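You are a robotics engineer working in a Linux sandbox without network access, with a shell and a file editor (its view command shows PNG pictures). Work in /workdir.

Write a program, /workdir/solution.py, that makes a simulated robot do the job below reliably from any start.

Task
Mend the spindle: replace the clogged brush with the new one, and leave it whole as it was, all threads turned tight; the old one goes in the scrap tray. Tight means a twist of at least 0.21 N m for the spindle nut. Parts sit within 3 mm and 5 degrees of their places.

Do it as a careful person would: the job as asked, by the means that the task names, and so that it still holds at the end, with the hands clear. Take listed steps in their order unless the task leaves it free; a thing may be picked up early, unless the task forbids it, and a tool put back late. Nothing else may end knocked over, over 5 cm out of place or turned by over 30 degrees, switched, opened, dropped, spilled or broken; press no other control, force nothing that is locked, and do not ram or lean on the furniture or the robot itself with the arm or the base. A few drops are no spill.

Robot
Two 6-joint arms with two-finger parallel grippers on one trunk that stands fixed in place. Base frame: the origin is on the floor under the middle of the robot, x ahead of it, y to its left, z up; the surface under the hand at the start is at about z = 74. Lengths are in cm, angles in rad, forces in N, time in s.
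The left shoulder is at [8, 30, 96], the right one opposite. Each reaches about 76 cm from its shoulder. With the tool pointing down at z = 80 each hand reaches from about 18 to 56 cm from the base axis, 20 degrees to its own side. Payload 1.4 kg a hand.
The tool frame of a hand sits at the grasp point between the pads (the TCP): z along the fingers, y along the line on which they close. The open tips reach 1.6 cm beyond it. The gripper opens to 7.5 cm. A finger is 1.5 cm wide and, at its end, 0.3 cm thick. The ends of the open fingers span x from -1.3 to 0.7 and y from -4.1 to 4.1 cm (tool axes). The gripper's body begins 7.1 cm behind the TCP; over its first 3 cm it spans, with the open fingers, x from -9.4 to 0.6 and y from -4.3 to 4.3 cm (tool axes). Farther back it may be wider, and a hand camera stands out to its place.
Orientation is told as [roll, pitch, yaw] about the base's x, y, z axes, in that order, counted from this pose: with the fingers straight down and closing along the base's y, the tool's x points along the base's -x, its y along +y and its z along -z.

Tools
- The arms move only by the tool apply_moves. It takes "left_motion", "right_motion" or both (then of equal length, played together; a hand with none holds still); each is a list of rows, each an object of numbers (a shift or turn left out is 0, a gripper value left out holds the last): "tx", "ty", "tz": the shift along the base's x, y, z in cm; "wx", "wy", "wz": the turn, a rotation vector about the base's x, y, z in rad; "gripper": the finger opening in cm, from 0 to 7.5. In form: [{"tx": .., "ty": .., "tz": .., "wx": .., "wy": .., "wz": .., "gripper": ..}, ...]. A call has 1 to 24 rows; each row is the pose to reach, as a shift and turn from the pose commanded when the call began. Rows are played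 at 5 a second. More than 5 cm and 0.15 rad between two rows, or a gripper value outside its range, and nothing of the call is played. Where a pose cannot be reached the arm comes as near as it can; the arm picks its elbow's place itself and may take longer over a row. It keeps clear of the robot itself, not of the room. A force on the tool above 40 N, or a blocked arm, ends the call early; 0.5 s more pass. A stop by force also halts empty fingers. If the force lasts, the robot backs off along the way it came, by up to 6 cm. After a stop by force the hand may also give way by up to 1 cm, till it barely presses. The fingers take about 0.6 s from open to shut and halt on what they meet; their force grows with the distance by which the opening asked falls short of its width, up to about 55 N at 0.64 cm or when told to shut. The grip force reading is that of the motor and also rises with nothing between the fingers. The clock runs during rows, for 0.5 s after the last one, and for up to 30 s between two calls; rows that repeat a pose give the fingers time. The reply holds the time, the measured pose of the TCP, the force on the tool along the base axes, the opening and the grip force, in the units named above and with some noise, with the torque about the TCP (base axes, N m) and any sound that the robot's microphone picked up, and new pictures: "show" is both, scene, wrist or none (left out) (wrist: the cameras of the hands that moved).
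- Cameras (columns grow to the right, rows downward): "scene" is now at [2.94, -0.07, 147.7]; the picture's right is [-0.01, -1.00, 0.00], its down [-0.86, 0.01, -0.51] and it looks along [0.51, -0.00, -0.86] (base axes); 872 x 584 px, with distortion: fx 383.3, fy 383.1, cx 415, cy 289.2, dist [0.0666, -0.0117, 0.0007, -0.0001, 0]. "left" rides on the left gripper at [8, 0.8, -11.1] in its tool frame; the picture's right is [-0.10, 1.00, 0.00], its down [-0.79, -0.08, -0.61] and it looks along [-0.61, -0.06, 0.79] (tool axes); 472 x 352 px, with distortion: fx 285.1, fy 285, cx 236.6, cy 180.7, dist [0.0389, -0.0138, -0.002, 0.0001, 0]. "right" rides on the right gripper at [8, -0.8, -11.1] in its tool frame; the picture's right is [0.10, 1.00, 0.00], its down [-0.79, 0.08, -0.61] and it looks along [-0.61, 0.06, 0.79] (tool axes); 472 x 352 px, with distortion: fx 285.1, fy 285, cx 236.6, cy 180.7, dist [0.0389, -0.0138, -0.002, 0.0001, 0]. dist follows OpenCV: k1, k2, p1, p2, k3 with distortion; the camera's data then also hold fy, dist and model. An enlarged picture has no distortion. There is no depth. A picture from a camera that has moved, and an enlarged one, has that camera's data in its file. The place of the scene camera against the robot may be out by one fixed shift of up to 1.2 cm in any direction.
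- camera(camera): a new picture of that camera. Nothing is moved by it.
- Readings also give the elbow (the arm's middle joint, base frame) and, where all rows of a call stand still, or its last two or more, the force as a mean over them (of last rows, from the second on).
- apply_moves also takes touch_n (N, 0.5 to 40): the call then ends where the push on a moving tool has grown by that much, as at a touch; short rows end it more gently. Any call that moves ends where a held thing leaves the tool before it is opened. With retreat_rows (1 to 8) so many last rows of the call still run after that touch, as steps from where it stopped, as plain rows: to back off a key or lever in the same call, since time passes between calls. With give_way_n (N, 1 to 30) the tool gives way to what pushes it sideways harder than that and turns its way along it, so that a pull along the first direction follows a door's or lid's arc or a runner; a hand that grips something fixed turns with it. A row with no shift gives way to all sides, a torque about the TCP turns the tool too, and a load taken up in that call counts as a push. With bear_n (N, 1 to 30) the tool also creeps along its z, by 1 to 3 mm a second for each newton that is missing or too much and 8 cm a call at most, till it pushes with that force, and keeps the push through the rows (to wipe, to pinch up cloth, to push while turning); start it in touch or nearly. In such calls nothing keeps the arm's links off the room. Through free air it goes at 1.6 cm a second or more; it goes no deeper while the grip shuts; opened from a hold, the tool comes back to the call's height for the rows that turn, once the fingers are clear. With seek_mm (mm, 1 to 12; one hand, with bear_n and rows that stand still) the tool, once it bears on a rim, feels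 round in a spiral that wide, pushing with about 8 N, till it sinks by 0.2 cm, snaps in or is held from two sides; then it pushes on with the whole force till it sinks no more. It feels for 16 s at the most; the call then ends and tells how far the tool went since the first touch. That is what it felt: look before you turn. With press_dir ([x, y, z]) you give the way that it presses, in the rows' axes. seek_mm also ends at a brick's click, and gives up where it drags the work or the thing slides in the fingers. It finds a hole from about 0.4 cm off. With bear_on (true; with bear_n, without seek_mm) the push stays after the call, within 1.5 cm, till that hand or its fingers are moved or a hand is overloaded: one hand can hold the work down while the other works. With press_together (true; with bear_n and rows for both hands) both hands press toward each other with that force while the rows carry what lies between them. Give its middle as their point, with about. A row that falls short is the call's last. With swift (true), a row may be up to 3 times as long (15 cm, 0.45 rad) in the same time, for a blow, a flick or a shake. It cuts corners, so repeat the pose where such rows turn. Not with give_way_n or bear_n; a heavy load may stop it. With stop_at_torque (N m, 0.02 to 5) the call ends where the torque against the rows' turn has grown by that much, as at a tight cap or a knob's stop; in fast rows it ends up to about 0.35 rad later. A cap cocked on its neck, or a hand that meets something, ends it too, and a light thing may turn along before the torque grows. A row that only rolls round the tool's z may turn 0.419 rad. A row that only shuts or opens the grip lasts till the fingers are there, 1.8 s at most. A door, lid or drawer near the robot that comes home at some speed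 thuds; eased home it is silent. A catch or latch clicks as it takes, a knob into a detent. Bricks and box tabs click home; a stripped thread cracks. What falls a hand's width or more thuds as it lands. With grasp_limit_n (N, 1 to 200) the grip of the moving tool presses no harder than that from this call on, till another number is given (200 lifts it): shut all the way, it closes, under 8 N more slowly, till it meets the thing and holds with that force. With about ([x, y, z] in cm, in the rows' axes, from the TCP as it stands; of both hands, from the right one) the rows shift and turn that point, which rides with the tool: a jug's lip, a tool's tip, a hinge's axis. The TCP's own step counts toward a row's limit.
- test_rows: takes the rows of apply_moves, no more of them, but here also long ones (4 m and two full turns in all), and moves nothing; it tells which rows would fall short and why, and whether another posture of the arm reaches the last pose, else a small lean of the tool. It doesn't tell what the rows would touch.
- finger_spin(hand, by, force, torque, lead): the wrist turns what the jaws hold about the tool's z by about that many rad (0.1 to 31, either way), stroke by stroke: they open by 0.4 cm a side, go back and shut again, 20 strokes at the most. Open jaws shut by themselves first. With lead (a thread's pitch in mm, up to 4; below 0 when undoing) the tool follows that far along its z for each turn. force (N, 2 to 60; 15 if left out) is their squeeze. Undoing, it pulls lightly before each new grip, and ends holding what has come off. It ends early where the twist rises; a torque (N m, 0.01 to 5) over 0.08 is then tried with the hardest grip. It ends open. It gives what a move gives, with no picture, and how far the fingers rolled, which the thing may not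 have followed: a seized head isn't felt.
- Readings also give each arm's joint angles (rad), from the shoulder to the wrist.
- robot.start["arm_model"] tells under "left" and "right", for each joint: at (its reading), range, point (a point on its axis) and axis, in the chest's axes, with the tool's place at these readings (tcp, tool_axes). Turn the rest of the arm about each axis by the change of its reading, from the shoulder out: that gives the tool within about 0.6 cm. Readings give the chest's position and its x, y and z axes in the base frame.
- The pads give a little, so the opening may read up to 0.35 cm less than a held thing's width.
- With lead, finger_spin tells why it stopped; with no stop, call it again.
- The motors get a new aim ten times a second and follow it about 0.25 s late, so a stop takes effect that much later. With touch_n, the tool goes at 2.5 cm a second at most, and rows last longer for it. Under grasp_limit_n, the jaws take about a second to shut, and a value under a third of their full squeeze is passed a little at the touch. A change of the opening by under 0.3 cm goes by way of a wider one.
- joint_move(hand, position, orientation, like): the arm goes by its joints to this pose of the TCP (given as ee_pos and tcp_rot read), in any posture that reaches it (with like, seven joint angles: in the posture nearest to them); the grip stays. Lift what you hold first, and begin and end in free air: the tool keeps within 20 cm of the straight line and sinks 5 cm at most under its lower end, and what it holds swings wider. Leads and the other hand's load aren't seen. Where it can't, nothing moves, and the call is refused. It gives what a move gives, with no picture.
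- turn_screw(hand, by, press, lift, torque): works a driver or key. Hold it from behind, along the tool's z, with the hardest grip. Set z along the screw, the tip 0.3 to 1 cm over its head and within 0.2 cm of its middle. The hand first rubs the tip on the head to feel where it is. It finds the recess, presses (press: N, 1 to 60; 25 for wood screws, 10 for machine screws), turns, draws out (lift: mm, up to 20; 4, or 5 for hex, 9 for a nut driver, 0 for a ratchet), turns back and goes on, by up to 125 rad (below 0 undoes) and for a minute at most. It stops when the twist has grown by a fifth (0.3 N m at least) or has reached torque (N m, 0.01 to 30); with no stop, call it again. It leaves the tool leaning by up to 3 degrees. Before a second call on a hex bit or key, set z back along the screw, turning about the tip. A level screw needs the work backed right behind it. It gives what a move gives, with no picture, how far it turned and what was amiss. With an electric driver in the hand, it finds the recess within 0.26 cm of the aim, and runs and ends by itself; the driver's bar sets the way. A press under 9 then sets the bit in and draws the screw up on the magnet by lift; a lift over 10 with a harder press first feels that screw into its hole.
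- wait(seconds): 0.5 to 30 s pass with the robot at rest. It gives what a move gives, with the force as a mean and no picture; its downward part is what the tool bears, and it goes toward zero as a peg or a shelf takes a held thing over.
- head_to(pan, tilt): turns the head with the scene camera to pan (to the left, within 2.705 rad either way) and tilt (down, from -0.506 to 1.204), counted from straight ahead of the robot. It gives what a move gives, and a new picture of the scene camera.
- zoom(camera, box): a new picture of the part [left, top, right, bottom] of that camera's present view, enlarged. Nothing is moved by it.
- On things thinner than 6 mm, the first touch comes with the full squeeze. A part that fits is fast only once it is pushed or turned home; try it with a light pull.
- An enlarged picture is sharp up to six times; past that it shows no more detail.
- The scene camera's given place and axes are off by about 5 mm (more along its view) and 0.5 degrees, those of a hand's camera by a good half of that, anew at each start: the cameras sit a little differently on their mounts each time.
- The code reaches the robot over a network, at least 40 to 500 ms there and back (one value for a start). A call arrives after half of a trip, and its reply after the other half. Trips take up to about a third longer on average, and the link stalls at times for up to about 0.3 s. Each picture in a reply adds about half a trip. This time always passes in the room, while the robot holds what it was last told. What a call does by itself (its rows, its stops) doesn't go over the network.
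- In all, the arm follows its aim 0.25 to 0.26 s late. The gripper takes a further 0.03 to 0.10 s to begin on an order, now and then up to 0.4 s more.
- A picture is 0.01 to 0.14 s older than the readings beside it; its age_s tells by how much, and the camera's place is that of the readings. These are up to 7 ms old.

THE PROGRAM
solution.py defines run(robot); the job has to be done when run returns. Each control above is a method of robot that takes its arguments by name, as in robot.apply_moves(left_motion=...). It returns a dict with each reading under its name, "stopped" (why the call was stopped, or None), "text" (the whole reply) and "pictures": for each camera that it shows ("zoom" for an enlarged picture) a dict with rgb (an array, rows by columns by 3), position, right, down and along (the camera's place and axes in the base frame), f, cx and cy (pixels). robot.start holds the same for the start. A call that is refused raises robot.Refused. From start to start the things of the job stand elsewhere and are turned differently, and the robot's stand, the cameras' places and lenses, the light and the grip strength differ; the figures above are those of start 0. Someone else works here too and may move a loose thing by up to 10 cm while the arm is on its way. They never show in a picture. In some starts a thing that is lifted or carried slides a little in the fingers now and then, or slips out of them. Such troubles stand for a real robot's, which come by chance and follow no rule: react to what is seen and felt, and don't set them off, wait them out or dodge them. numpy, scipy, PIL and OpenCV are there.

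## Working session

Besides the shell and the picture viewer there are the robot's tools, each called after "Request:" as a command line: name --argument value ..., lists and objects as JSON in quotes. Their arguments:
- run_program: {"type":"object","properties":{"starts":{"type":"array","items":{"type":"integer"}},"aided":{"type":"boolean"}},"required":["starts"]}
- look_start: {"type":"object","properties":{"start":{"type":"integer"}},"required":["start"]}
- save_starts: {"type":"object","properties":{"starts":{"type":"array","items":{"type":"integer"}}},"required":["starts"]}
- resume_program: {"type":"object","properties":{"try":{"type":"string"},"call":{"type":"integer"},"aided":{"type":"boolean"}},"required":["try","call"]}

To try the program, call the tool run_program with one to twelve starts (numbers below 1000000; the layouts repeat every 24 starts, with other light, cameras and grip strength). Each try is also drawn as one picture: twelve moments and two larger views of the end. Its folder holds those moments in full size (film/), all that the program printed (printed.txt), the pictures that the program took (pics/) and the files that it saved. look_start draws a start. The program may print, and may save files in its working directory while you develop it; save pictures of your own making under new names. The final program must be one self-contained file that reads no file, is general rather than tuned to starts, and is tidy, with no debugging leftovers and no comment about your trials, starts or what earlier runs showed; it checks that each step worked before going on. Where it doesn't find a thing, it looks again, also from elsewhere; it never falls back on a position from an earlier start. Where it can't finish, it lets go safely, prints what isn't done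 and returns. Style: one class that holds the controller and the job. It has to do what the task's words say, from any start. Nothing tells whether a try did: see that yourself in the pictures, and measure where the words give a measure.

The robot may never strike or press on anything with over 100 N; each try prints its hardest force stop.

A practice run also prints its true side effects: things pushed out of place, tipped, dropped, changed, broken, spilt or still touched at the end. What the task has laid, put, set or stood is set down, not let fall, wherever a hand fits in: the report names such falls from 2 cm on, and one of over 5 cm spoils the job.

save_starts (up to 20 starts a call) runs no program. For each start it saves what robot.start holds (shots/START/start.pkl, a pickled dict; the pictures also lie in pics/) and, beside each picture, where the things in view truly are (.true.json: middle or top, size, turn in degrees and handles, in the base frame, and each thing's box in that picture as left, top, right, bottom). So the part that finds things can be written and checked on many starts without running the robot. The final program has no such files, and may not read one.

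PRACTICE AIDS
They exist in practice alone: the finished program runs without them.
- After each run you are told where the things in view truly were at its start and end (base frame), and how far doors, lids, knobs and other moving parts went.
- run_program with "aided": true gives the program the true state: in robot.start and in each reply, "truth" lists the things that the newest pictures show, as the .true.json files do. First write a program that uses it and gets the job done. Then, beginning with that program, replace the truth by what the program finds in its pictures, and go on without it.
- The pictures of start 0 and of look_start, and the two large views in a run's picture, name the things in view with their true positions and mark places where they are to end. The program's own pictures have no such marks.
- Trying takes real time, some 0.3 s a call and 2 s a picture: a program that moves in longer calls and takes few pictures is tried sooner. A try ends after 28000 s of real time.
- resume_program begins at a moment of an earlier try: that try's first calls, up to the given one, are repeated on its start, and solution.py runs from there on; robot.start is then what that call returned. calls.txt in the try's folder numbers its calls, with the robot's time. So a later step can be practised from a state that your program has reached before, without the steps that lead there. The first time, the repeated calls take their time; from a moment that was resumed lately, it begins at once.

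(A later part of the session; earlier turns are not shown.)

```bash
cd /workdir; python3 -c "
import json,pickle
for i in range(40):
    t=json.load(open(f'shots/{i}/pics/000_scene.true.json'))['things']
    s=pickle.load(open(f'shots/{i}/start.pkl','rb'))
    print(i, s['left_ee_pos'], s['right_ee_pos'], s['head pan, tilt'], s['pictures']['scene']['position'], s['pictures']['scene']['f'], s['pictures']['left']['f'])
    for x in t:
        if x['name']=='scrap': continue
        print('     ',x['name'],x.get('centre'),x['size'],x['yaw'],x.get('foot_top_z'))
" | head -330
```

```text
0 [39.78, 29.85, 88.26] [39.67, -29.88, 88.29] [-0.01, 1.035] [ 2.940e+00 -7.000e-02  1.477e+02] 383.3 285.1
      new brush [44.6, -22.9, 76.0] [5.5, 5.5, 4.0] 61.0 [74.0, 78.0]
      clamp flange [44.3, -6.0, 87.7] [4.2, 4.2, 1.1] -90.0 [87.2, 88.3]
      spindle nut [44.3, -6.0, 89.1] [2.8, 2.8, 1.6] -90.0 [88.3, 89.9]
      clogged brush [44.3, -6.0, 85.2] [5.5, 5.5, 4.0] -90.0 [83.2, 87.2]
      scrap tray [42.8, 16.6, 75.6] [13.0, 12.0, 3.2] -110.0 [74.0, 77.2]
      brass thumb nut [38.5, 46.5, 74.8] [2.7, 2.7, 1.6] -90.0 [74.0, 75.6]
      brass thumb nut [45.1, 46.5, 74.8] [2.7, 2.7, 1.6] -90.0 [74.0, 75.6]
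      finger pad [30.8, 48.4, 75.5] [3.0, 3.4, 3.0] -90.0 [74.0, 77.0]
      leaflet [66.6, -0.6, 87.3] [42.0, 19.3, 26.5] -93.0 [74.0, 100.5]
1 [39.78, 29.85, 88.31] [39.81, -30.18, 88.26] [-0.087, 1.031] [  2.94  -0.66 147.73] 359.2 285.1
      new brush [33.4, -19.4, 76.0] [5.5, 5.5, 4.0] -136.0 [74.0, 78.0]
      clamp flange [44.3, -1.0, 87.7] [4.2, 4.2, 1.1] -90.0 [87.2, 88.3]
      spindle nut [44.3, -1.0, 89.1] [2.8, 2.8, 1.6] -90.0 [88.3, 89.9]
      clogged brush [44.3, -1.0, 85.2] [5.5, 5.5, 4.0] -90.0 [83.2, 87.2]
      scrap tray [30.1, 15.2, 75.6] [13.0, 12.0, 3.2] -117.0 [74.0, 77.2]
      brass thumb nut [38.5, 51.5, 74.8] [2.7, 2.7, 1.6] -90.0 [74.0, 75.6]
      brass thumb nut [45.1, 51.5, 74.8] [2.7, 2.7, 1.6] -90.0 [74.0, 75.6]
      finger pad [30.8, 53.4, 75.5] [3.0, 3.4, 3.0] -90.0 [74.0, 77.0]
      leaflet [65.3, 4.3, 87.3] [42.0, 19.3, 26.5] -88.0 [74.0, 100.5]
2 [39.72, 30.21, 88.36] [39.32, -30.03, 88.39] [0.389, 1.068] [  2.14   2.76 147.45] 318.6 285.1
      new brush [29.0, -0.9, 76.0] [5.5, 5.5, 4.0] -81.0 [74.0, 78.0]
      clamp flange [49.3, 9.0, 87.7] [4.2, 4.2, 1.1] -90.0 [87.2, 88.3]
      spindle nut [49.3, 9.0, 89.1] [2.8, 2.8, 1.6] -90.0 [88.3, 89.9]
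      clogged brush [49.3, 9.0, 85.2] [5.5, 5.5, 4.0] -90.0 [83.2, 87.2]
      scrap tray [47.3, 24.8, 75.6] [13.0, 12.0, 3.2] -81.0 [74.0, 77.2]
      leaflet [71.1, 13.1, 87.3] [42.0, 19.3, 26.5] -83.0 [74.0, 100.5]
3 [39.75, 29.92, 88.19] [39.79, -30.24, 87.89] [-0.047, 0.918] [  3.79  -0.38 148.63] 346.6 285.1
      new brush [47.4, -21.3, 76.0] [5.5, 5.5, 4.0] 13.0 [74.0, 78.0]
      clamp flange [39.3, -11.0, 87.7] [4.2, 4.2, 1.1] -90.0 [87.2, 88.3]
      spindle nut [39.3, -11.0, 89.1] [2.8, 2.8, 1.6] -90.0 [88.3, 89.9]
      clogged brush [39.3, -11.0, 85.2] [5.5, 5.5, 4.0] -90.0 [83.2, 87.2]
      brass thumb nut [40.1, 41.5, 74.8] [2.7, 2.7, 1.6] -90.0 [74.0, 75.6]
      brass thumb nut [33.5, 41.5, 74.8] [2.7, 2.7, 1.6] -90.0 [74.0, 75.6]
      finger pad [25.8, 43.4, 75.5] [3.0, 3.4, 3.0] -90.0 [74.0, 77.0]
      scrap tray [33.9, 11.5, 75.6] [13.0, 12.0, 3.2] -117.0 [74.0, 77.2]
      leaflet [65.0, -23.4, 87.3] [42.0, 19.3, 26.5] -90.0 [74.0, 100.5]
      gripper finger [25.8, 53.9, 78.0] [9.7, 3.2, 8.0] -90.0 [74.0, 82.0]
      leaflet [67.2, 63.0, 87.3] [42.0, 19.3, 26.5] -90.0 [74.0, 100.5]
      gripper finger [25.8, 72.1, 78.0] [9.7, 3.2, 8.0] 90.0 [74.0, 82.0]
4 [40.06, 30.04, 88.27] [39.79, -30.09, 88.24] [0.04, 1.073] [  2.62   0.29 147.42] 422.8 285.1
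      new brush [31.2, -15.0, 76.0] [5.5, 5.5, 4.0] -98.0 [74.0, 78.0]
      clamp flange [44.3, -6.0, 87.7] [4.2, 4.2, 1.1] -90.0 [87.2, 88.3]
      spindle nut [44.3, -6.0, 89.1] [2.8, 2.8, 1.6] -90.0 [88.3, 89.9]
      clogged brush [44.3, -6.0, 85.2] [5.5, 5.5, 4.0] -90.0 [83.2, 87.2]
      brass thumb nut [38.5, 46.5, 74.8] [2.7, 2.7, 1.6] -90.0 [74.0, 75.6]
      brass thumb nut [45.1, 46.5, 74.8] [2.7, 2.7, 1.6] -90.0 [74.0, 75.6]
      scrap tray [35.0, 13.3, 75.6] [13.0, 12.0, 3.2] -58.0 [74.0, 77.2]
      finger pad [30.8, 48.4, 75.5] [3.0, 3.4, 3.0] -90.0 [74.0, 77.0]
      leaflet [65.5, -2.0, 87.3] [42.0, 19.3, 26.5] -100.0 [74.0, 100.5]
5 [40.02, 30.04, 88.32] [39.74, -30.2, 88.25] [0.202, 1.197] [  1.46   1.24 146.59] 410.4 285.1
      new brush [41.3, -11.2, 76.0] [5.5, 5.5, 4.0] -173.0 [74.0, 78.0]
      clamp flange [44.3, -1.0, 87.7] [4.2, 4.2, 1.1] -90.0 [87.2, 88.3]
      spindle nut [44.3, -1.0, 89.1] [2.8, 2.8, 1.6] -90.0 [88.3, 89.9]
      clogged brush [44.3, -1.0, 85.2] [5.5, 5.5, 4.0] -90.0 [83.2, 87.2]
      scrap tray [37.9, 14.2, 75.6] [13.0, 12.0, 3.2] -88.0 [74.0, 77.2]
      brass thumb nut [38.5, 51.5, 74.8] [2.7, 2.7, 1.6] -90.0 [74.0, 75.6]
      brass thumb nut [45.1, 51.5, 74.8] [2.7, 2.7, 1.6] -90.0 [74.0, 75.6]
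      leaflet [65.3, -1.5, 87.3] [42.0, 19.3, 26.5] -108.0 [74.0, 100.5]
      gripper finger [30.8, 63.9, 78.0] [9.7, 3.2, 8.0] -90.0 [74.0, 82.0]
6 [40.01, 30.2, 88.2] [39.88, -30.2, 88.24] [0.122, 1.075] [  2.57   0.88 147.41] 381.3 285.1
      new brush [39.4, -11.8, 76.0] [5.5, 5.5, 4.0] -140.0 [74.0, 78.0]
      clamp flange [39.3, 4.0, 87.7] [4.2, 4.2, 1.1] -90.0 [87.2, 88.3]
      spindle nut [39.3, 4.0, 89.1] [2.8, 2.8, 1.6] -90.0 [88.3, 89.9]
      clogged brush [39.3, 4.0, 85.2] [5.5, 5.5, 4.0] -90.0 [83.2, 87.2]
      scrap tray [38.3, 20.2, 75.6] [13.0, 12.0, 3.2] -71.0 [74.0, 77.2]
      brass thumb nut [40.1, 56.5, 74.8] [2.7, 2.7, 1.6] -90.0 [74.0, 75.6]
      leaflet [62.9, 6.0, 87.3] [42.0, 19.3, 26.5] -104.0 [74.0, 100.5]
      gripper finger [25.8, 68.9, 78.0] [9.7, 3.2, 8.0] -90.0 [74.0, 82.0]
7 [39.71, 29.88, 88.43] [39.68, -30.2, 88.26] [0.571, 1.063] [  1.56   3.95 147.49] 328.8 285.1
      new brush [42.4, -16.3, 76.0] [5.5, 5.5, 4.0] -101.0 [74.0, 78.0]
      clamp flange [39.3, 4.0, 87.7] [4.2, 4.2, 1.1] -90.0 [87.2, 88.3]
      spindle nut [39.3, 4.0, 89.1] [2.8, 2.8, 1.6] -90.0 [88.3, 89.9]
      clogged brush [39.3, 4.0, 85.2] [5.5, 5.5, 4.0] -90.0 [83.2, 87.2]
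      scrap tray [24.5, 19.7, 75.6] [13.0, 12.0, 3.2] -64.0 [74.0, 77.2]
      leaflet [57.6, 14.0, 87.3] [42.0, 19.3, 26.5] -83.0 [74.0, 100.5]
      gripper finger [25.8, 68.9, 78.0] [9.7, 3.2, 8.0] -90.0 [74.0, 82.0]
8 [39.37, 30.01, 89.06] [39.73, -30.19, 88.25] [-0.222, 1.122] [  2.05  -1.5  147.07] 395.5 285.1
      new brush [41.7, -16.6, 76.0] [5.5, 5.5, 4.0] 64.0 [74.0, 78.0]
      clamp flange [44.3, -6.0, 87.7] [4.2, 4.2, 1.1] -90.0 [87.2, 88.3]
      spindle nut [44.3, -6.0, 89.1] [2.8, 2.8, 1.6] -90.0 [88.3, 89.9]
      clogged brush [44.3, -6.0, 85.2] [5.5, 5.5, 4.0] -90.0 [83.2, 87.2]
      brass thumb nut [38.5, 46.5, 74.8] [2.7, 2.7, 1.6] -90.0 [74.0, 75.6]
      brass thumb nut [45.1, 46.5, 74.8] [2.7, 2.7, 1.6] -90.0 [74.0, 75.6]
      finger pad [30.8, 48.4, 75.5] [3.0, 3.4, 3.0] -90.0 [74.0, 77.0]
      scrap tray [32.6, 8.2, 75.6] [13.0, 12.0, 3.2] -127.0 [74.0, 77.2]
      gripper finger [30.8, 58.9, 78.0] [9.7, 3.2, 8.0] -90.0 [74.0, 82.0]
      leaflet [68.6, -10.2, 87.3] [42.0, 19.3, 26.5] -84.0 [74.0, 100.5]
9 [39.73, 29.84, 88.25] [39.79, -29.79, 88.22] [0.34, 0.942] [  3.16   2.75 148.44] 351.3 285.1
      new brush [41.0, -9.8, 76.0] [5.5, 5.5, 4.0] 13.0 [74.0, 78.0]
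      clamp flange [49.3, 9.0, 87.7] [4.2, 4.2, 1.1] -90.0 [87.2, 88.3]
      spindle nut [49.3, 9.0, 89.1] [2.8, 2.8, 1.6] -90.0 [88.3, 89.9]
      clogged brush [49.3, 9.0, 85.2] [5.5, 5.5, 4.0] -90.0 [83.2, 87.2]
      scrap tray [37.0, 26.7, 75.6] [13.0, 12.0, 3.2] -91.0 [74.0, 77.2]
      leaflet [67.7, 13.8, 87.3] [42.0, 19.3, 26.5] -94.0 [74.0, 100.5]
10 [40.07, 30.01, 88.25] [39.71, -29.95, 88.23] [0.003, 0.939] [3.6500e+00 2.0000e-02 1.4846e+02] 330.8 285.1
      new brush [51.8, 9.5, 76.0] [5.5, 5.5, 4.0] 54.0 [74.0, 78.0]
      clamp flange [44.3, -1.0, 87.7] [4.2, 4.2, 1.1] -90.0 [87.2, 88.3]
      spindle nut [44.3, -1.0, 89.1] [2.8, 2.8, 1.6] -90.0 [88.3, 89.9]
      clogged brush [44.3, -1.0, 85.2] [5.5, 5.5, 4.0] -90.0 [83.2, 87.2]
      scrap tray [34.8, -16.1, 75.6] [13.0, 12.0, 3.2] 136.0 [74.0, 77.2]
      brass thumb nut [38.5, 51.5, 74.8] [2.7, 2.7, 1.6] -90.0 [74.0, 75.6]
      brass thumb nut [45.1, 51.5, 74.8] [2.7, 2.7, 1.6] -90.0 [74.0, 75.6]
      finger pad [30.8, 53.4, 75.5] [3.0, 3.4, 3.0] -90.0 [74.0, 77.0]
      leaflet [70.0, 1.0, 87.3] [42.0, 19.3, 26.5] -94.0 [74.0, 100.5]
11 [39.72, 30.21, 88.29] [39.9, -29.88, 88.21] [0.403, 1.201] [  1.06   2.42 146.57] 317.6 285.1
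      new brush [40.0, -19.4, 76.0] [5.5, 5.5, 4.0] 162.0 [74.0, 78.0]
      clamp flange [39.3, 4.0, 87.7] [4.2, 4.2, 1.1] -90.0 [87.2, 88.3]
      spindle nut [39.3, 4.0, 89.1] [2.8, 2.8, 1.6] -90.0 [88.3, 89.9]
      clogged brush [39.3, 4.0, 85.2] [5.5, 5.5, 4.0] -90.0 [83.2, 87.2]
      scrap tray [37.4, 22.5, 75.6] [13.0, 12.0, 3.2] -86.0 [74.0, 77.2]
      brass thumb nut [40.1, 56.5, 74.8] [2.7, 2.7, 1.6] -90.0 [74.0, 75.6]
      leaflet [61.1, -2.8, 87.3] [42.0, 19.3, 26.5] -97.0 [74.0, 100.5]
      gripper finger [25.8, 68.9, 78.0] [9.7, 3.2, 8.0] -90.0 [74.0, 82.0]
12 [39.75, 29.97, 88.23] [39.75, -30.03, 88.3] [0.063, 1.098] [  2.42   0.44 147.24] 413.1 285.1
      new brush [45.2, -21.4, 76.0] [5.5, 5.5, 4.0] 92.0 [74.0, 78.0]
      clamp flange [44.3, -1.0, 87.7] [4.2, 4.2, 1.1] -90.0 [87.2, 88.3]
      spindle nut [44.3, -1.0, 89.1] [2.8, 2.8, 1.6] -90.0 [88.3, 89.9]
      clogged brush [44.3, -1.0, 85.2] [5.5, 5.5, 4.0] -90.0 [83.2, 87.2]
      brass thumb nut [38.5, 51.5, 74.8] [2.7, 2.7, 1.6] -90.0 [74.0, 75.6]
      brass thumb nut [45.1, 51.5, 74.8] [2.7, 2.7, 1.6] -90.0 [74.0, 75.6]
      scrap tray [30.4, 8.6, 75.6] [13.0, 12.0, 3.2] -86.0 [74.0, 77.2]
      finger pad [30.8, 53.4, 75.5] [3.0, 3.4, 3.0] -90.0 [74.0, 77.0]
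      leaflet [64.0, 3.9, 87.3] [42.0, 19.3, 26.5] -79.0 [74.0, 100.5]
      gripper finger [30.8, 63.9, 78.0] [9.7, 3.2, 8.0] -90.0 [74.0, 82.0]
13 [39.67, 30.07, 88.29] [39.75, -30.07, 88.3] [-0.429, 1.201] [  0.99  -2.56 146.57] 365.9 285.1
      new brush [33.5, -20.4, 76.0] [5.5, 5.5, 4.0] -68.0 [74.0, 78.0]
      clamp flange [39.3, -6.0, 87.7] [4.2, 4.2, 1.1] -90.0 [87.2, 88.3]
      spindle nut [39.3, -6.0, 89.1] [2.8, 2.8, 1.6] -90.0 [88.3, 89.9]
      clogged brush [39.3, -6.0, 85.2] [5.5, 5.5, 4.0] -90.0 [83.2, 87.2]
      brass thumb nut [40.1, 46.5, 74.8] [2.7, 2.7, 1.6] -90.0 [74.0, 75.6]
      scrap tray [33.5, 14.3, 75.6] [13.0, 12.0, 3.2] -72.0 [74.0, 77.2]
      brass thumb nut [33.5, 46.5, 74.8] [2.7, 2.7, 1.6] -90.0 [74.0, 75.6]
      leaflet [57.7, -14.6, 87.3] [42.0, 19.3, 26.5] -94.0 [74.0, 100.5]
      finger pad [25.8, 48.4, 75.5] [3.0, 3.4, 3.0] -90.0 [74.0, 77.0]
14 [39.82, 30.25, 88.24] [39.7, -29.96, 88.27] [0.311, 1.171] [  1.51   1.96 146.76] 365.7 285.1
      new brush [36.5, -15.5, 76.0] [5.5, 5.5, 4.0] 15.0 [74.0, 78.0]
      clamp flange [39.3, 4.0, 87.7] [4.2, 4.2, 1.1] -90.0 [87.2, 88.3]
      spindle nut [39.3, 4.0, 89.1] [2.8, 2.8, 1.6] -90.0 [88.3, 89.9]
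      clogged brush [39.3, 4.0, 85.2] [5.5, 5.5, 4.0] -90.0 [83.2, 87.2]
      scrap tray [25.8, 16.5, 75.6] [13.0, 12.0, 3.2] -109.0 [74.0, 77.2]
      brass thumb nut [40.1, 56.5, 74.8] [2.7, 2.7, 1.6] -90.0 [74.0, 75.6]
      leaflet [59.2, 7.2, 87.3] [42.0, 19.3, 26.5] -84.0 [74.0, 100.5]
      gripper finger [25.8, 68.9, 78.0] [9.7, 3.2, 8.0] -90.0 [74.0, 82.0]
15 [39.64, 29.97, 88.56] [39.77, -29.98, 88.25] [0.042, 0.894] [  3.95   0.36 148.84] 381.5 285.1
      new brush [33.3, -13.7, 76.0] [5.5, 5.5, 4.0] 104.0 [74.0, 78.0]
      clamp flange [44.3, -1.0, 87.7] [4.2, 4.2, 1.1] -90.0 [87.2, 88.3]
      spindle nut [44.3, -1.0, 89.1] [2.8, 2.8, 1.6] -90.0 [88.3, 89.9]
      clogged brush [44.3, -1.0, 85.2] [5.5, 5.5, 4.0] -90.0 [83.2, 87.2]
      scrap tray [35.2, 13.5, 75.6] [13.0, 12.0, 3.2] -83.0 [74.0, 77.2]
      brass thumb nut [38.5, 51.5, 74.8] [2.7, 2.7, 1.6] -90.0 [74.0, 75.6]
      brass thumb nut [45.1, 51.5, 74.8] [2.7, 2.7, 1.6] -90.0 [74.0, 75.6]
      finger pad [30.8, 53.4, 75.5] [3.0, 3.4, 3.0] -90.0 [74.0, 77.0]
      leaflet [62.5, -12.2, 87.3] [42.0, 19.3, 26.5] -91.0 [74.0, 100.5]
16 [39.93, 29.91, 88.29] [39.98, -30.08, 88.24] [0.435, 1.136] [  1.49   2.83 146.98] 426.6 285.1
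      new brush [33.0, -7.3, 76.0] [5.5, 5.5, 4.0] -31.0 [74.0, 78.0]
      clamp flange [44.3, 4.0, 87.7] [4.2, 4.2, 1.1] -90.0 [87.2, 88.3]
      spindle nut [44.3, 4.0, 89.1] [2.8, 2.8, 1.6] -90.0 [88.3, 89.9]
      clogged brush [44.3, 4.0, 85.2] [5.5, 5.5, 4.0] -90.0 [83.2, 87.2]
      scrap tray [46.5, 24.5, 75.6] [13.0, 12.0, 3.2] -109.0 [74.0, 77.2]
      leaflet [70.4, 5.8, 87.3] [42.0, 19.3, 26.5] -94.0 [74.0, 100.5]
      gripper finger [30.8, 68.9, 78.0] [9.7, 3.2, 8.0] -90.0 [74.0, 82.0]
17 [39.78, 30.09, 88.31] [40.05, -30.06, 88.23] [0.374, 0.876] [  3.48   3.17 148.99] 427.5 285.1
      new brush [46.1, -4.7, 76.0] [5.5, 5.5, 4.0] -66.0 [74.0, 78.0]
      clamp flange [49.3, 9.0, 87.7] [4.2, 4.2, 1.1] -90.0 [87.2, 88.3]
      spindle nut [49.3, 9.0, 89.1] [2.8, 2.8, 1.6] -90.0 [88.3, 89.9]
      clogged brush [49.3, 9.0, 85.2] [5.5, 5.5, 4.0] -90.0 [83.2, 87.2]
      scrap tray [51.3, 25.8, 75.6] [13.0, 12.0, 3.2] -81.0 [74.0, 77.2]
      leaflet [71.3, -0.4, 87.3] [42.0, 19.3, 26.5] -88.0 [74.0, 100.5]
18 [39.68, 29.83, 88.24] [39.34, -30.24, 88.28] [0.497, 1.189] [  0.89   2.99 146.64] 345.1 285.1
      new brush [47.9, 2.6, 76.0] [5.5, 5.5, 4.0] -165.0 [74.0, 78.0]
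      clamp flange [39.3, -1.0, 87.7] [4.2, 4.2, 1.1] -90.0 [87.2, 88.3]
      spindle nut [39.3, -1.0, 89.1] [2.8, 2.8, 1.6] -90.0 [88.3, 89.9]
      clogged brush [39.3, -1.0, 85.2] [5.5, 5.5, 4.0] -90.0 [83.2, 87.2]
      brass thumb nut [40.1, 51.5, 74.8] [2.7, 2.7, 1.6] -90.0 [74.0, 75.6]
      brass thumb nut [33.5, 51.5, 74.8] [2.7, 2.7, 1.6] -90.0 [74.0, 75.6]
      scrap tray [23.8, 9.6, 75.6] [13.0, 12.0, 3.2] -65.0 [74.0, 77.2]
      leaflet [65.5, 3.3, 87.3] [42.0, 19.3, 26.5] -95.0 [74.0, 100.5]
      gripper finger [25.8, 63.9, 78.0] [9.7, 3.2, 8.0] -90.0 [74.0, 82.0]
19 [39.79, 29.88, 88.31] [39.63, -30.02, 88.27] [0.073, 0.78] [  4.63   0.68 149.85] 350.3 285.1
      new brush [49.3, -19.6, 76.0] [5.5, 5.5, 4.0] -14.0 [74.0, 78.0]
      clamp flange [49.3, 9.0, 87.7] [4.2, 4.2, 1.1] -90.0 [87.2, 88.3]
      spindle nut [49.3, 9.0, 89.1] [2.8, 2.8, 1.6] -90.0 [88.3, 89.9]
      clogged brush [49.3, 9.0, 85.2] [5.5, 5.5, 4.0] -90.0 [83.2, 87.2]
      scrap tray [46.8, 27.4, 75.6] [13.0, 12.0, 3.2] -97.0 [74.0, 77.2]
      leaflet [67.9, 9.2, 87.3] [42.0, 19.3, 26.5] -93.0 [74.0, 100.5]
20 [39.71, 30.1, 88.3] [39.67, -29.85, 88.03] [0.756, 1.201] [-1.2000e-01  4.2200e+00  1.4656e+02] 322.2 285.1
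      new brush [41.0, -1.4, 76.0] [5.5, 5.5, 4.0] 104.0 [74.0, 78.0]
      clamp flange [49.3, 9.0, 87.7] [4.2, 4.2, 1.1] -90.0 [87.2, 88.3]
      spindle nut [49.3, 9.0, 89.1] [2.8, 2.8, 1.6] -90.0 [88.3, 89.9]
      clogged brush [49.3, 9.0, 85.2] [5.5, 5.5, 4.0] -90.0 [83.2, 87.2]
      scrap tray [48.4, 29.8, 75.6] [13.0, 12.0, 3.2] -108.0 [74.0, 77.2]
      leaflet [69.9, 11.6, 87.3] [42.0, 19.3, 26.5] -88.0 [74.0, 100.5]
21 [39.29, 29.98, 89.29] [39.7, -29.94, 88.24] [0.424, 1.201] [  1.01   2.53 146.57] 394.8 285.1
      new brush [35.7, -12.3, 76.0] [5.5, 5.5, 4.0] -146.0 [74.0, 78.0]
      clamp flange [44.3, 4.0, 87.7] [4.2, 4.2, 1.1] -90.0 [87.2, 88.3]
      spindle nut [44.3, 4.0, 89.1] [2.8, 2.8, 1.6] -90.0 [88.3, 89.9]
      clogged brush [44.3, 4.0, 85.2] [5.5, 5.5, 4.0] -90.0 [83.2, 87.2]
      scrap tray [42.2, 21.7, 75.6] [13.0, 12.0, 3.2] -59.0 [74.0, 77.2]
      brass thumb nut [38.5, 56.5, 74.8] [2.7, 2.7, 1.6] -90.0 [74.0, 75.6]
      brass thumb nut [45.1, 56.5, 74.8] [2.7, 2.7, 1.6] -90.0 [74.0, 75.6]
      leaflet [66.9, -5.9, 87.3] [42.0, 19.3, 26.5] -97.0 [74.0, 100.5]
      gripper finger [30.8, 68.9, 78.0] [9.7, 3.2, 8.0] -90.0 [74.0, 82.0]
22 [39.78, 30.2, 88.29] [39.77, -30.23, 88.27] [-0.356, 1.047] [  2.37  -2.6  147.61] 347.3 285.1
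      new brush [33.8, -22.7, 76.0] [5.5, 5.5, 4.0] -167.0 [74.0, 78.0]
      clamp flange [44.3, -6.0, 87.7] [4.2, 4.2, 1.1] -90.0 [87.2, 88.3]
      spindle nut [44.3, -6.0, 89.1] [2.8, 2.8, 1.6] -90.0 [88.3, 89.9]
      clogged brush [44.3, -6.0, 85.2] [5.5, 5.5, 4.0] -90.0 [83.2, 87.2]
      brass thumb nut [38.5, 46.5, 74.8] [2.7, 2.7, 1.6] -90.0 [74.0, 75.6]
      brass thumb nut [45.1, 46.5, 74.8] [2.7, 2.7, 1.6] -90.0 [74.0, 75.6]
      scrap tray [38.2, 11.6, 75.6] [13.0, 12.0, 3.2] -97.0 [74.0, 77.2]
      finger pad [30.8, 48.4, 75.5] [3.0, 3.4, 3.0] -90.0 [74.0, 77.0]
      leaflet [67.2, -17.3, 87.3] [42.0, 19.3, 26.5] -82.0 [74.0, 100.5]
      gripper finger [30.8, 58.9, 78.0] [9.7, 3.2, 8.0] -90.0 [74.0, 82.0]
23 [39.75, 30.05, 88.22] [39.68, -30.21, 88.26] [-0.23, 1.115] [  2.11  -1.57 147.13] 350.4 285.1
      new brush [41.7, -22.4, 76.0] [5.5, 5.5, 4.0] 39.0 [74.0, 78.0]
      clamp flange [44.3, -6.0, 87.7] [4.2, 4.2, 1.1] -90.0 [87.2, 88.3]
      spindle nut [44.3, -6.0, 89.1] [2.8, 2.8, 1.6] -90.0 [88.3, 89.9]
      clogged brush [44.3, -6.0, 85.2] [5.5, 5.5, 4.0] -90.0 [83.2, 87.2]
      brass thumb nut [38.5, 46.5, 74.8] [2.7, 2.7, 1.6] -90.0 [74.0, 75.6]
      brass thumb nut [45.1, 46.5, 74.8] [2.7, 2.7, 1.6] -90.0 [74.0, 75.6]
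      finger pad [30.8, 48.4, 75.5] [3.0, 3.4, 3.0] -90.0 [74.0, 77.0]
      leaflet [65.4, -12.4, 87.3] [42.0, 19.3, 26.5] -97.0 [74.0, 100.5]
      scrap tray [29.3, 0.7, 75.6] [13.0, 12.0, 3.2] -125.0 [74.0, 77.2]
24 [39.79, 29.8, 88.32] [39.64, -30.08, 88.27] [0.227, 1.011] [  2.93   1.74 147.88] 342.2 285.1
      new brush [44.6, -22.9, 76.0] [5.5, 5.5, 4.0] 61.0 [74.0, 78.0]
      clamp flange [44.3, -6.0, 87.7] [4.2, 4.2, 1.1] -90.0 [87.2, 88.3]
      spindle nut [44.3, -6.0, 89.1] [2.8, 2.8, 1.6] -90.0 [88.3, 89.9]
      clogged brush [44.3, -6.0, 85.2] [5.5, 5.5, 4.0] -90.0 [83.2, 87.2]
      scrap tray [42.8, 16.6, 75.6] [13.0, 12.0, 3.2] -110.0 [74.0, 77.2]
      brass thumb nut [38.5, 46.5, 74.8] [2.7, 2.7, 1.6] -90.0 [74.0, 75.6]
      brass thumb nut [45.1, 46.5, 74.8] [2.7, 2.7, 1.6] -90.0 [74.0, 75.6]
      finger pad [30.8, 48.4, 75.5] [3.0, 3.4, 3.0] -90.0 [74.0, 77.0]
      leaflet [66.6, -0.6, 87.3] [42.0, 19.3, 26.5] -93.0 [74.0, 100.5]
25 [39.74, 30.2, 88.26] [39.8, -30.15, 88.23] [0.082, 1.011] [  3.1    0.63 147.89] 380.6 285.1
      new brush [33.4, -19.4, 76.0] [5.5, 5.5, 4.0] -136.0 [74.0, 78.0]
      clamp flange [44.3, -1.0, 87.7] [4.2, 4.2, 1.1] -90.0 [87.2, 88.3]
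      spindle nut [44.3, -1.0, 89.1] [2.8, 2.8, 1.6] -90.0 [88.3, 89.9]
      clogged brush [44.3, -1.0, 85.2] [5.5, 5.5, 4.0] -90.0 [83.2, 87.2]
      scrap tray [30.1, 15.2, 75.6] [13.0, 12.0, 3.2] -117.0 [74.0, 77.2]
      brass thumb nut [38.5, 51.5, 74.8] [2.7, 2.7, 1.6] -90.0 [74.0, 75.6]
      brass thumb nut [45.1, 51.5, 74.8] [2.7, 2.7, 1.6] -90.0 [74.0, 75.6]
      finger pad [30.8, 53.4, 75.5] [3.0, 3.4, 3.0] -90.0 [74.0, 77.0]
      leaflet [65.3, 4.3, 87.3] [42.0, 19.3, 26.5] -88.0 [74.0, 100.5]
26 [39.68, 30.22, 88.37] [39.28, -29.82, 88.26] [-0.154, 1.063] [  2.63  -1.12 147.49] 330.0 285.1
      new brush [29.0, -0.9, 76.0] [5.5, 5.5, 4.0] -81.0 [74.0, 78.0]
      clamp flange [49.3, 9.0, 87.7] [4.2, 4.2, 1.1] -90.0 [87.2, 88.3]
      spindle nut [49.3, 9.0, 89.1] [2.8, 2.8, 1.6] -90.0 [88.3, 89.9]
      clogged brush [49.3, 9.0, 85.2] [5.5, 5.5, 4.0] -90.0 [83.2, 87.2]
      scrap tray [47.3, 24.8, 75.6] [13.0, 12.0, 3.2] -81.0 [74.0, 77.2]
      brass thumb nut [43.5, 61.5, 74.8] [2.7, 2.7, 1.6] -90.0 [74.0, 75.6]
      brass thumb nut [50.1, 61.5, 74.8] [2.7, 2.7, 1.6] -90.0 [74.0, 75.6]
      leaflet [71.1, 13.1, 87.3] [42.0, 19.3, 26.5] -83.0 [74.0, 100.5]
27 [39.77, 29.93, 88.21] [39.76, -30.25, 87.92] [-0.428, 1.08] [  1.93  -2.97 147.37] 347.3 285.1
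      new brush [47.4, -21.3, 76.0] [5.5, 5.5, 4.0] 13.0 [74.0, 78.0]
      clamp flange [39.3, -11.0, 87.7] [4.2, 4.2, 1.1] -90.0 [87.2, 88.3]
      spindle nut [39.3, -11.0, 89.1] [2.8, 2.8, 1.6] -90.0 [88.3, 89.9]
      clogged brush [39.3, -11.0, 85.2] [5.5, 5.5, 4.0] -90.0 [83.2, 87.2]
      brass thumb nut [40.1, 41.5, 74.8] [2.7, 2.7, 1.6] -90.0 [74.0, 75.6]
      brass thumb nut [33.5, 41.5, 74.8] [2.7, 2.7, 1.6] -90.0 [74.0, 75.6]
      finger pad [25.8, 43.4, 75.5] [3.0, 3.4, 3.0] -90.0 [74.0, 77.0]
      scrap tray [33.9, 11.5, 75.6] [13.0, 12.0, 3.2] -117.0 [74.0, 77.2]
      leaflet [65.0, -23.4, 87.3] [42.0, 19.3, 26.5] -90.0 [74.0, 100.5]
      gripper finger [25.8, 53.9, 78.0] [9.7, 3.2, 8.0] -90.0 [74.0, 82.0]
      leaflet [67.2, 63.0, 87.3] [42.0, 19.3, 26.5] -90.0 [74.0, 100.5]
      gripper finger [25.8, 72.1, 78.0] [9.7, 3.2, 8.0] 90.0 [74.0, 82.0]
28 [40.03, 29.83, 88.24] [39.78, -30.09, 88.25] [-0.155, 0.948] [  3.49  -1.28 148.39] 409.7 285.1
      new brush [31.2, -15.0, 76.0] [5.5, 5.5, 4.0] -98.0 [74.0, 78.0]
      clamp flange [44.3, -6.0, 87.7] [4.2, 4.2, 1.1] -90.0 [87.2, 88.3]
      spindle nut [44.3, -6.0, 89.1] [2.8, 2.8, 1.6] -90.0 [88.3, 89.9]
      clogged brush [44.3, -6.0, 85.2] [5.5, 5.5, 4.0] -90.0 [83.2, 87.2]
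      brass thumb nut [38.5, 46.5, 74.8] [2.7, 2.7, 1.6] -90.0 [74.0, 75.6]
      scrap tray [35.0, 13.3, 75.6] [13.0, 12.0, 3.2] -58.0 [74.0, 77.2]
      brass thumb nut [45.1, 46.5, 74.8] [2.7, 2.7, 1.6] -90.0 [74.0, 75.6]
      finger pad [30.8, 48.4, 75.5] [3.0, 3.4, 3.0] -90.0 [74.0, 77.0]
      gripper finger [30.8, 58.9, 78.0] [9.7, 3.2, 8.0] -90.0 [74.0, 82.0]
      leaflet [65.5, -2.0, 87.3] [42.0, 19.3, 26.5] -100.0 [74.0, 100.5]
29 [40.03, 30.06, 88.26] [39.75, -29.94, 88.24] [0.131, 1.19] [  1.58   0.82 146.63] 358.0 285.1
      new brush [41.3, -11.2, 76.0] [5.5, 5.5, 4.0] -173.0 [74.0, 78.0]
      clamp flange [44.3, -1.0, 87.7] [4.2, 4.2, 1.1] -90.0 [87.2, 88.3]
      spindle nut [44.3, -1.0, 89.1] [2.8, 2.8, 1.6] -90.0 [88.3, 89.9]
      clogged brush [44.3, -1.0, 85.2] [5.5, 5.5, 4.0] -90.0 [83.2, 87.2]
      scrap tray [37.9, 14.2, 75.6] [13.0, 12.0, 3.2] -88.0 [74.0, 77.2]
      brass thumb nut [38.5, 51.5, 74.8] [2.7, 2.7, 1.6] -90.0 [74.0, 75.6]
      brass thumb nut [45.1, 51.5, 74.8] [2.7, 2.7, 1.6] -90.0 [74.0, 75.6]
      leaflet [65.3, -1.5, 87.3] [42.0, 19.3, 26.5] -108.0 [74.0, 100.5]
      gripper finger [30.8, 63.9, 78.0] [9.7, 3.2, 8.0] -90.0 [74.0, 82.0]
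30 [40.02, 30.12, 88.26] [39.94, -29.95, 88.23] [0.342, 1.201] [  1.19   2.06 146.56] 332.7 285.1
      new brush [39.4, -11.8, 76.0] [5.5, 5.5, 4.0] -140.0 [74.0, 78.0]
      clamp flange [39.3, 4.0, 87.7] [4.2, 4.2, 1.1] -90.0 [87.2, 88.3]
      spindle nut [39.3, 4.0, 89.1] [2.8, 2.8, 1.6] -90.0 [88.3, 89.9]
      clogged brush [39.3, 4.0, 85.2] [5.5, 5.5, 4.0] -90.0 [83.2, 87.2]
      scrap tray [38.3, 20.2, 75.6] [13.0, 12.0, 3.2] -71.0 [74.0, 77.2]
      brass thumb nut [40.1, 56.5, 74.8] [2.7, 2.7, 1.6] -90.0 [74.0, 75.6]
      leaflet [62.9, 6.0, 87.3] [42.0, 19.3, 26.5] -104.0 [74.0, 100.5]
      gripper finger [25.8, 68.9, 78.0] [9.7, 3.2, 8.0] -90.0 [74.0, 82.0]
31 [39.68, 30.05, 88.43] [39.69, -29.96, 88.22] [0.532, 1.101] [  1.44   3.55 147.22] 361.3 285.1
      new brush [42.4, -16.3, 76.0] [5.5, 5.5, 4.0] -101.0 [74.0, 78.0]
      clamp flange [39.3, 4.0, 87.7] [4.2, 4.2, 1.1] -90.0 [87.2, 88.3]
      spindle nut [39.3, 4.0, 89.1] [2.8, 2.8, 1.6] -90.0 [88.3, 89.9]
      clogged brush [39.3, 4.0, 85.2] [5.5, 5.5, 4.0] -90.0 [83.2, 87.2]
      scrap tray [24.5, 19.7, 75.6] [13.0, 12.0, 3.2] -64.0 [74.0, 77.2]
      leaflet [57.6, 14.0, 87.3] [42.0, 19.3, 26.5] -83.0 [74.0, 100.5]
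      brass thumb nut [40.1, 56.5, 74.8] [2.7, 2.7, 1.6] -90.0 [74.0, 75.6]
      gripper finger [25.8, 68.9, 78.0] [9.7, 3.2, 8.0] -90.0 [74.0, 82.0]
32 [39.34, 29.93, 89.1] [39.72, -29.98, 88.26] [0.295, 1.07] [  2.35   2.11 147.45] 421.7 285.1
      new brush [41.7, -16.6, 76.0] [5.5, 5.5, 4.0] 64.0 [74.0, 78.0]
      clamp flange [44.3, -6.0, 87.7] [4.2, 4.2, 1.1] -90.0 [87.2, 88.3]
      spindle nut [44.3, -6.0, 89.1] [2.8, 2.8, 1.6] -90.0 [88.3, 89.9]
      clogged brush [44.3, -6.0, 85.2] [5.5, 5.5, 4.0] -90.0 [83.2, 87.2]
      brass thumb nut [38.5, 46.5, 74.8] [2.7, 2.7, 1.6] -90.0 [74.0, 75.6]
      brass thumb nut [45.1, 46.5, 74.8] [2.7, 2.7, 1.6] -90.0 [74.0, 75.6]
      finger pad [30.8, 48.4, 75.5] [3.0, 3.4, 3.0] -90.0 [74.0, 77.0]
      scrap tray [32.6, 8.2, 75.6] [13.0, 12.0, 3.2] -127.0 [74.0, 77.2]
      leaflet [68.6, -10.2, 87.3] [42.0, 19.3, 26.5] -84.0 [74.0, 100.5]
33 [39.75, 30.05, 88.21] [39.76, -30.05, 88.23] [0.297, 0.904] [  3.52   2.48 148.75] 343.2 285.1
      new brush [41.0, -9.8, 76.0] [5.5, 5.5, 4.0] 13.0 [74.0, 78.0]
      clamp flange [49.3, 9.0, 87.7] [4.2, 4.2, 1.1] -90.0 [87.2, 88.3]
      spindle nut [49.3, 9.0, 89.1] [2.8, 2.8, 1.6] -90.0 [88.3, 89.9]
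      clogged brush [49.3, 9.0, 85.2] [5.5, 5.5, 4.0] -90.0 [83.2, 87.2]
      scrap tray [37.0, 26.7, 75.6] [13.0, 12.0, 3.2] -91.0 [74.0, 77.2]
      leaflet [67.7, 13.8, 87.3] [42.0, 19.3, 26.5] -94.0 [74.0, 100.5]
34 [40.09, 30.03, 88.24] [39.72, -29.97, 88.25] [-0.093, 1.073] [  2.6   -0.66 147.41] 356.0 285.1
      new brush [51.8, 9.5, 76.0] [5.5, 5.5, 4.0] 54.0 [74.0, 78.0]
      clamp flange [44.3, -1.0, 87.7] [4.2, 4.2, 1.1] -90.0 [87.2, 88.3]
      spindle nut [44.3, -1.0, 89.1] [2.8, 2.8, 1.6] -90.0 [88.3, 89.9]
      clogged brush [44.3, -1.0, 85.2] [5.5, 5.5, 4.0] -90.0 [83.2, 87.2]
      scrap tray [34.8, -16.1, 75.6] [13.0, 12.0, 3.2] 136.0 [74.0, 77.2]
      brass thumb nut [38.5, 51.5, 74.8] [2.7, 2.7, 1.6] -90.0 [74.0, 75.6]
      brass thumb nut [45.1, 51.5, 74.8] [2.7, 2.7, 1.6] -90.0 [74.0, 75.6]
```

```bash
cd /workdir; mkdir -p view; python3 -c "
import pickle,cv2,numpy as np
for g in range(2):
    ims=[]
    for i in range(g*12,g*12+12):
        s=pickle.load(open(f'shots/{i}/start.pkl','rb'))
        im=s['pictures']['scene']['rgb'][60:440,150:730].copy()
        cv2.putText(im,str(i),(5,25),0,0.9,(255,0,0),2)
        ims.append(im)
    M=np.vstack([np.hstack(ims[r*3:r*3+3]) for r in range(4)])
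    cv2.imwrite(f'view/m{g}.png',M[:,:,::-1])
"
```

```text
(no output)
```

View /workdir/view/m0.png

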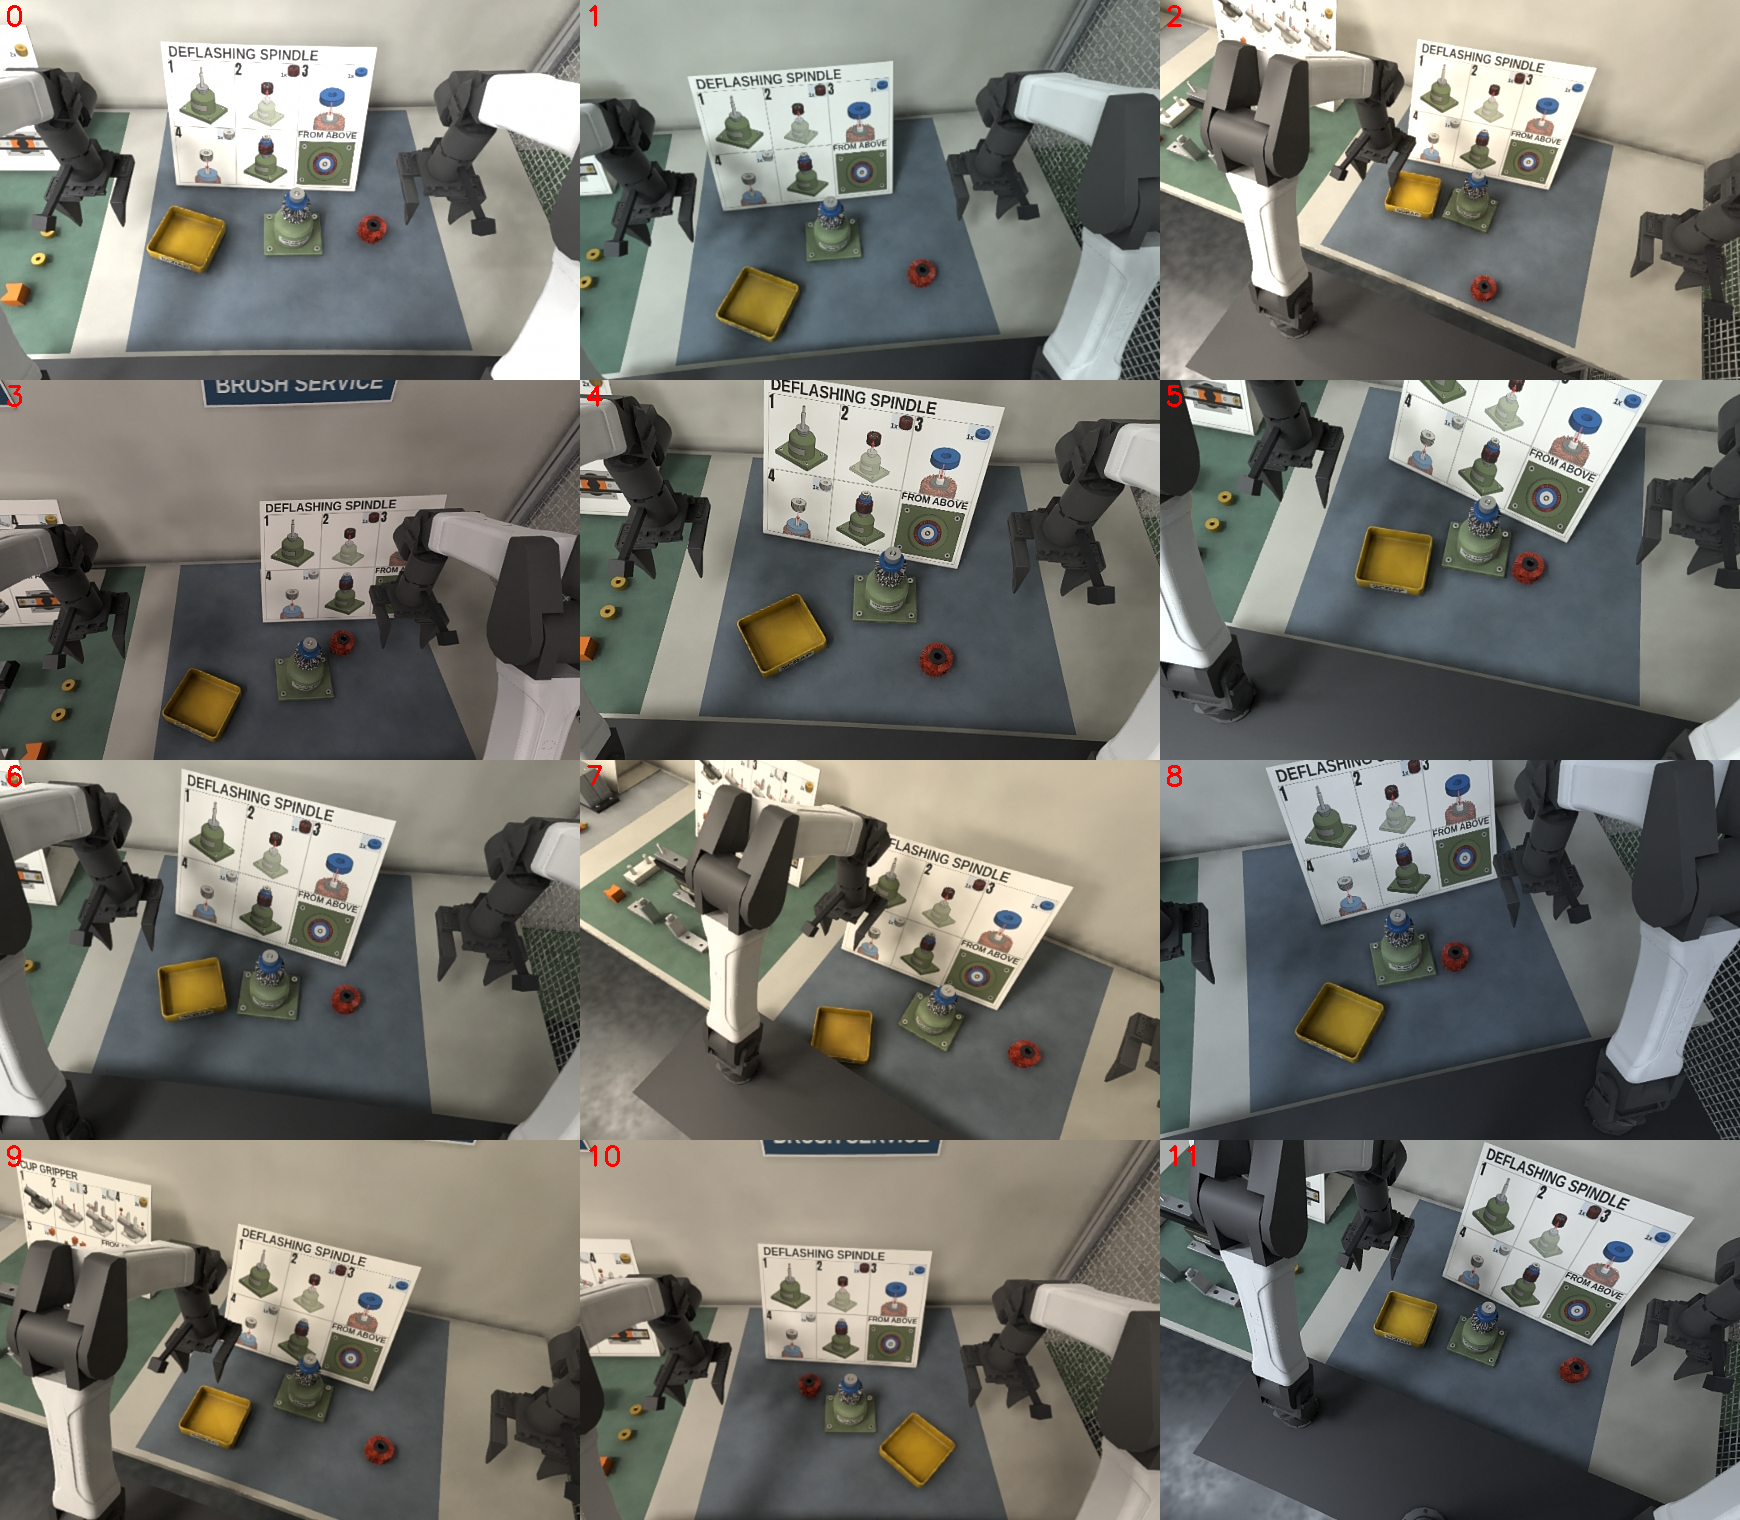

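```bash
cd /workdir; cat > solution.py <<'EOF'
import numpy as np
def run(robot):
    s=robot.start
    print(s.get('truth'))
    for box in ([305,95,535,255],[405,235,485,325],[495,265,550,310],[380,115,455,190],[445,115,530,195],[320,180,395,250],[310,115,390,190],[385,180,520,255]):
        r=robot.zoom(camera='scene',box=box)
        p=r['pictures']['zoom']
        print({k:(v if k!='rgb' else v.shape) for k,v in p.items()}, r['time_s'] if 'time_s' in r else None)
    print(r['text'])
    r=robot.zoom(camera='right',box=[260,90,360,180])
    p=r['pictures']['zoom']
    print({k:(v if k!='rgb' else v.shape) for k,v in p.items()})
    print([k for k in dir(robot) if not k.startswith('_')])
EOF
```

```text
(no output)
```

Request:
run_program --starts '[0]' --aided true

```text
start 0: the program ran to its end; ended at 2 s after 9 calls; force stops 0; side effects: none; picture: runs/003_start0/film.png
truly, at the start (base frame, cm): new brush middle [44.6, -22.9, 76.0], turned 61.0 degrees; clamp flange middle [44.3, -6.0, 87.7], turned -90.0 degrees; spindle nut middle [44.3, -6.0, 89.1], turned -90.0 degrees; clogged brush middle [44.3, -6.0, 85.2], turned -90.0 degrees; scrap top [42.8, 16.6, 74.4], turned -110.0 degrees; scrap tray middle [42.8, 16.6, 75.6], turned -110.0 degrees; brass thumb nut middle [38.5, 46.5, 74.8], turned -90.0 degrees; brass thumb nut middle [45.1, 46.5, 74.8], turned -90.0 degrees; finger pad middle [30.8, 48.4, 75.5], turned -90.0 degrees; leaflet middle [66.6, -0.6, 87.3], turned -93.0 degrees
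truly, at the end (base frame, cm): new brush middle [44.6, -22.9, 76.0], turned 61.0 degrees; clamp flange middle [44.3, -6.0, 87.7], turned -90.0 degrees; spindle nut middle [44.3, -6.0, 89.1], turned -90.0 degrees; clogged brush middle [44.3, -6.0, 85.2], turned -90.0 degrees; scrap top [42.8, 16.6, 74.4], turned -110.0 degrees; scrap tray middle [42.8, 16.6, 75.6], turned -110.0 degrees; brass thumb nut middle [38.5, 46.5, 74.8], turned -90.0 degrees; brass thumb nut middle [45.1, 46.5, 74.8], turned -90.0 degrees; finger pad middle [30.8, 48.4, 75.5], turned -90.0 degrees; leaflet middle [66.6, -0.6, 87.3], turned -93.0 degrees
y([ 2.940e+00, -7.000e-02,  1.477e+02]), 'right': array([-0.0096, -1.    ,  0.    ]), 'down': array([-0.8599,  0.0083, -0.5104]), 'along': array([ 0.5104, -0.0049, -0.8599]), 'f': 1420.4, 'cx': 417.6, 'cy': 709.4, 'age_s': 0.102, 'rgb': (583, 872, 3)} None
{'position': array([ 2.940e+00, -7.000e-02,  1.477e+02]), 'right': array([-0.0096, -1.    ,  0.    ]), 'down': array([-0.8599,  0.0083, -0.5104]), 'along': array([ 0.5104, -0.0049, -0.8599]), 'f': 2485.8, 'cx': 241.9, 'cy': 351.4, 'age_s': 0.119, 'rgb': (583, 872, 3)} None
{'position': array([ 2.940e+00, -7.000e-02,  1.477e+02]), 'right': array([-0.0096, -1.    ,  0.    ]), 'down': array([-0.8599,  0.0083, -0.5104]), 'along': array([ 0.5104, -0.0049, -0.8599]), 'f': 4980.5, 'cx': -952.6, 'cy': 313.8, 'age_s': 0.125, 'rgb': (583, 872, 3)} None
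{'position': array([ 2.940e+00, -7.000e-02,  1.477e+02]), 'right': array([-0.0096, -1.    ,  0.    ]), 'down': array([-0.8599,  0.0083, -0.5104]), 'along': array([ 0.5104, -0.0049, -0.8599]), 'f': 3045.4, 'cx': 416.0, 'cy': 1368.3, 'age_s': 0.108, 'rgb': (583, 872, 3)} None
{'position': array([ 2.940e+00, -7.000e-02,  1.477e+02]), 'right': array([-0.0096, -1.    ,  0.    ]), 'down': array([-0.8599,  0.0083, -0.5104]), 'along': array([ 0.5104, -0.0049, -0.8599]), 'f': 2842.4, 'cx': -96.6, 'cy': 1276.5, 'age_s': 0.105, 'rgb': (583, 872, 3)} None
{'position': array([ 2.940e+00, -7.000e-02,  1.477e+02]), 'right': array([-0.0096, -1.    ,  0.    ]), 'down': array([-0.8599,  0.0083, -0.5104]), 'along': array([ 0.5104, -0.0049, -0.8599]), 'f': 3208.6, 'cx': 914.9, 'cy': 910.1, 'age_s': 0.121, 'rgb': (583, 872, 3)} None
{'position': array([ 2.940e+00, -7.000e-02,  1.477e+02]), 'right': array([-0.0096, -1.    ,  0.    ]), 'down': array([-0.8599,  0.0083, -0.5104]), 'along': array([ 0.5104, -0.0049, -0.8599]), 'f': 3032.3, 'cx': 945.5, 'cy': 1361.8, 'age_s': 0.104, 'rgb': (583, 872, 3)} None
{'position': array([ 2.940e+00, -7.000e-02,  1.477e+02]), 'right': array([-0.0096, -1.    ,  0.    ]), 'down': array([-0.8599,  0.0083, -0.5104]), 'along': array([ 0.5104, -0.0049, -0.8599]), 'f': 2487.0, 'cx': 194.3, 'cy': 755.0, 'age_s': 0.111, 'rgb': (583, 872, 3)} None
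6.49 times; it has an f, cx and cy of its own
{'position': array([ 31.91, -30.68,  99.47]), 'right': array([-0.1044,  0.9945,  0.0047]), 'down': array([0.7898, 0.0801, 0.6081]), 'along': array([ 0.6044,  0.0671, -0.7938]), 'f': 1116.1, 'cx': -49.7, 'cy': 352.9, 'age_s': 0.119, 'rgb': (351, 472, 3)}
['Refused', 'start']
```

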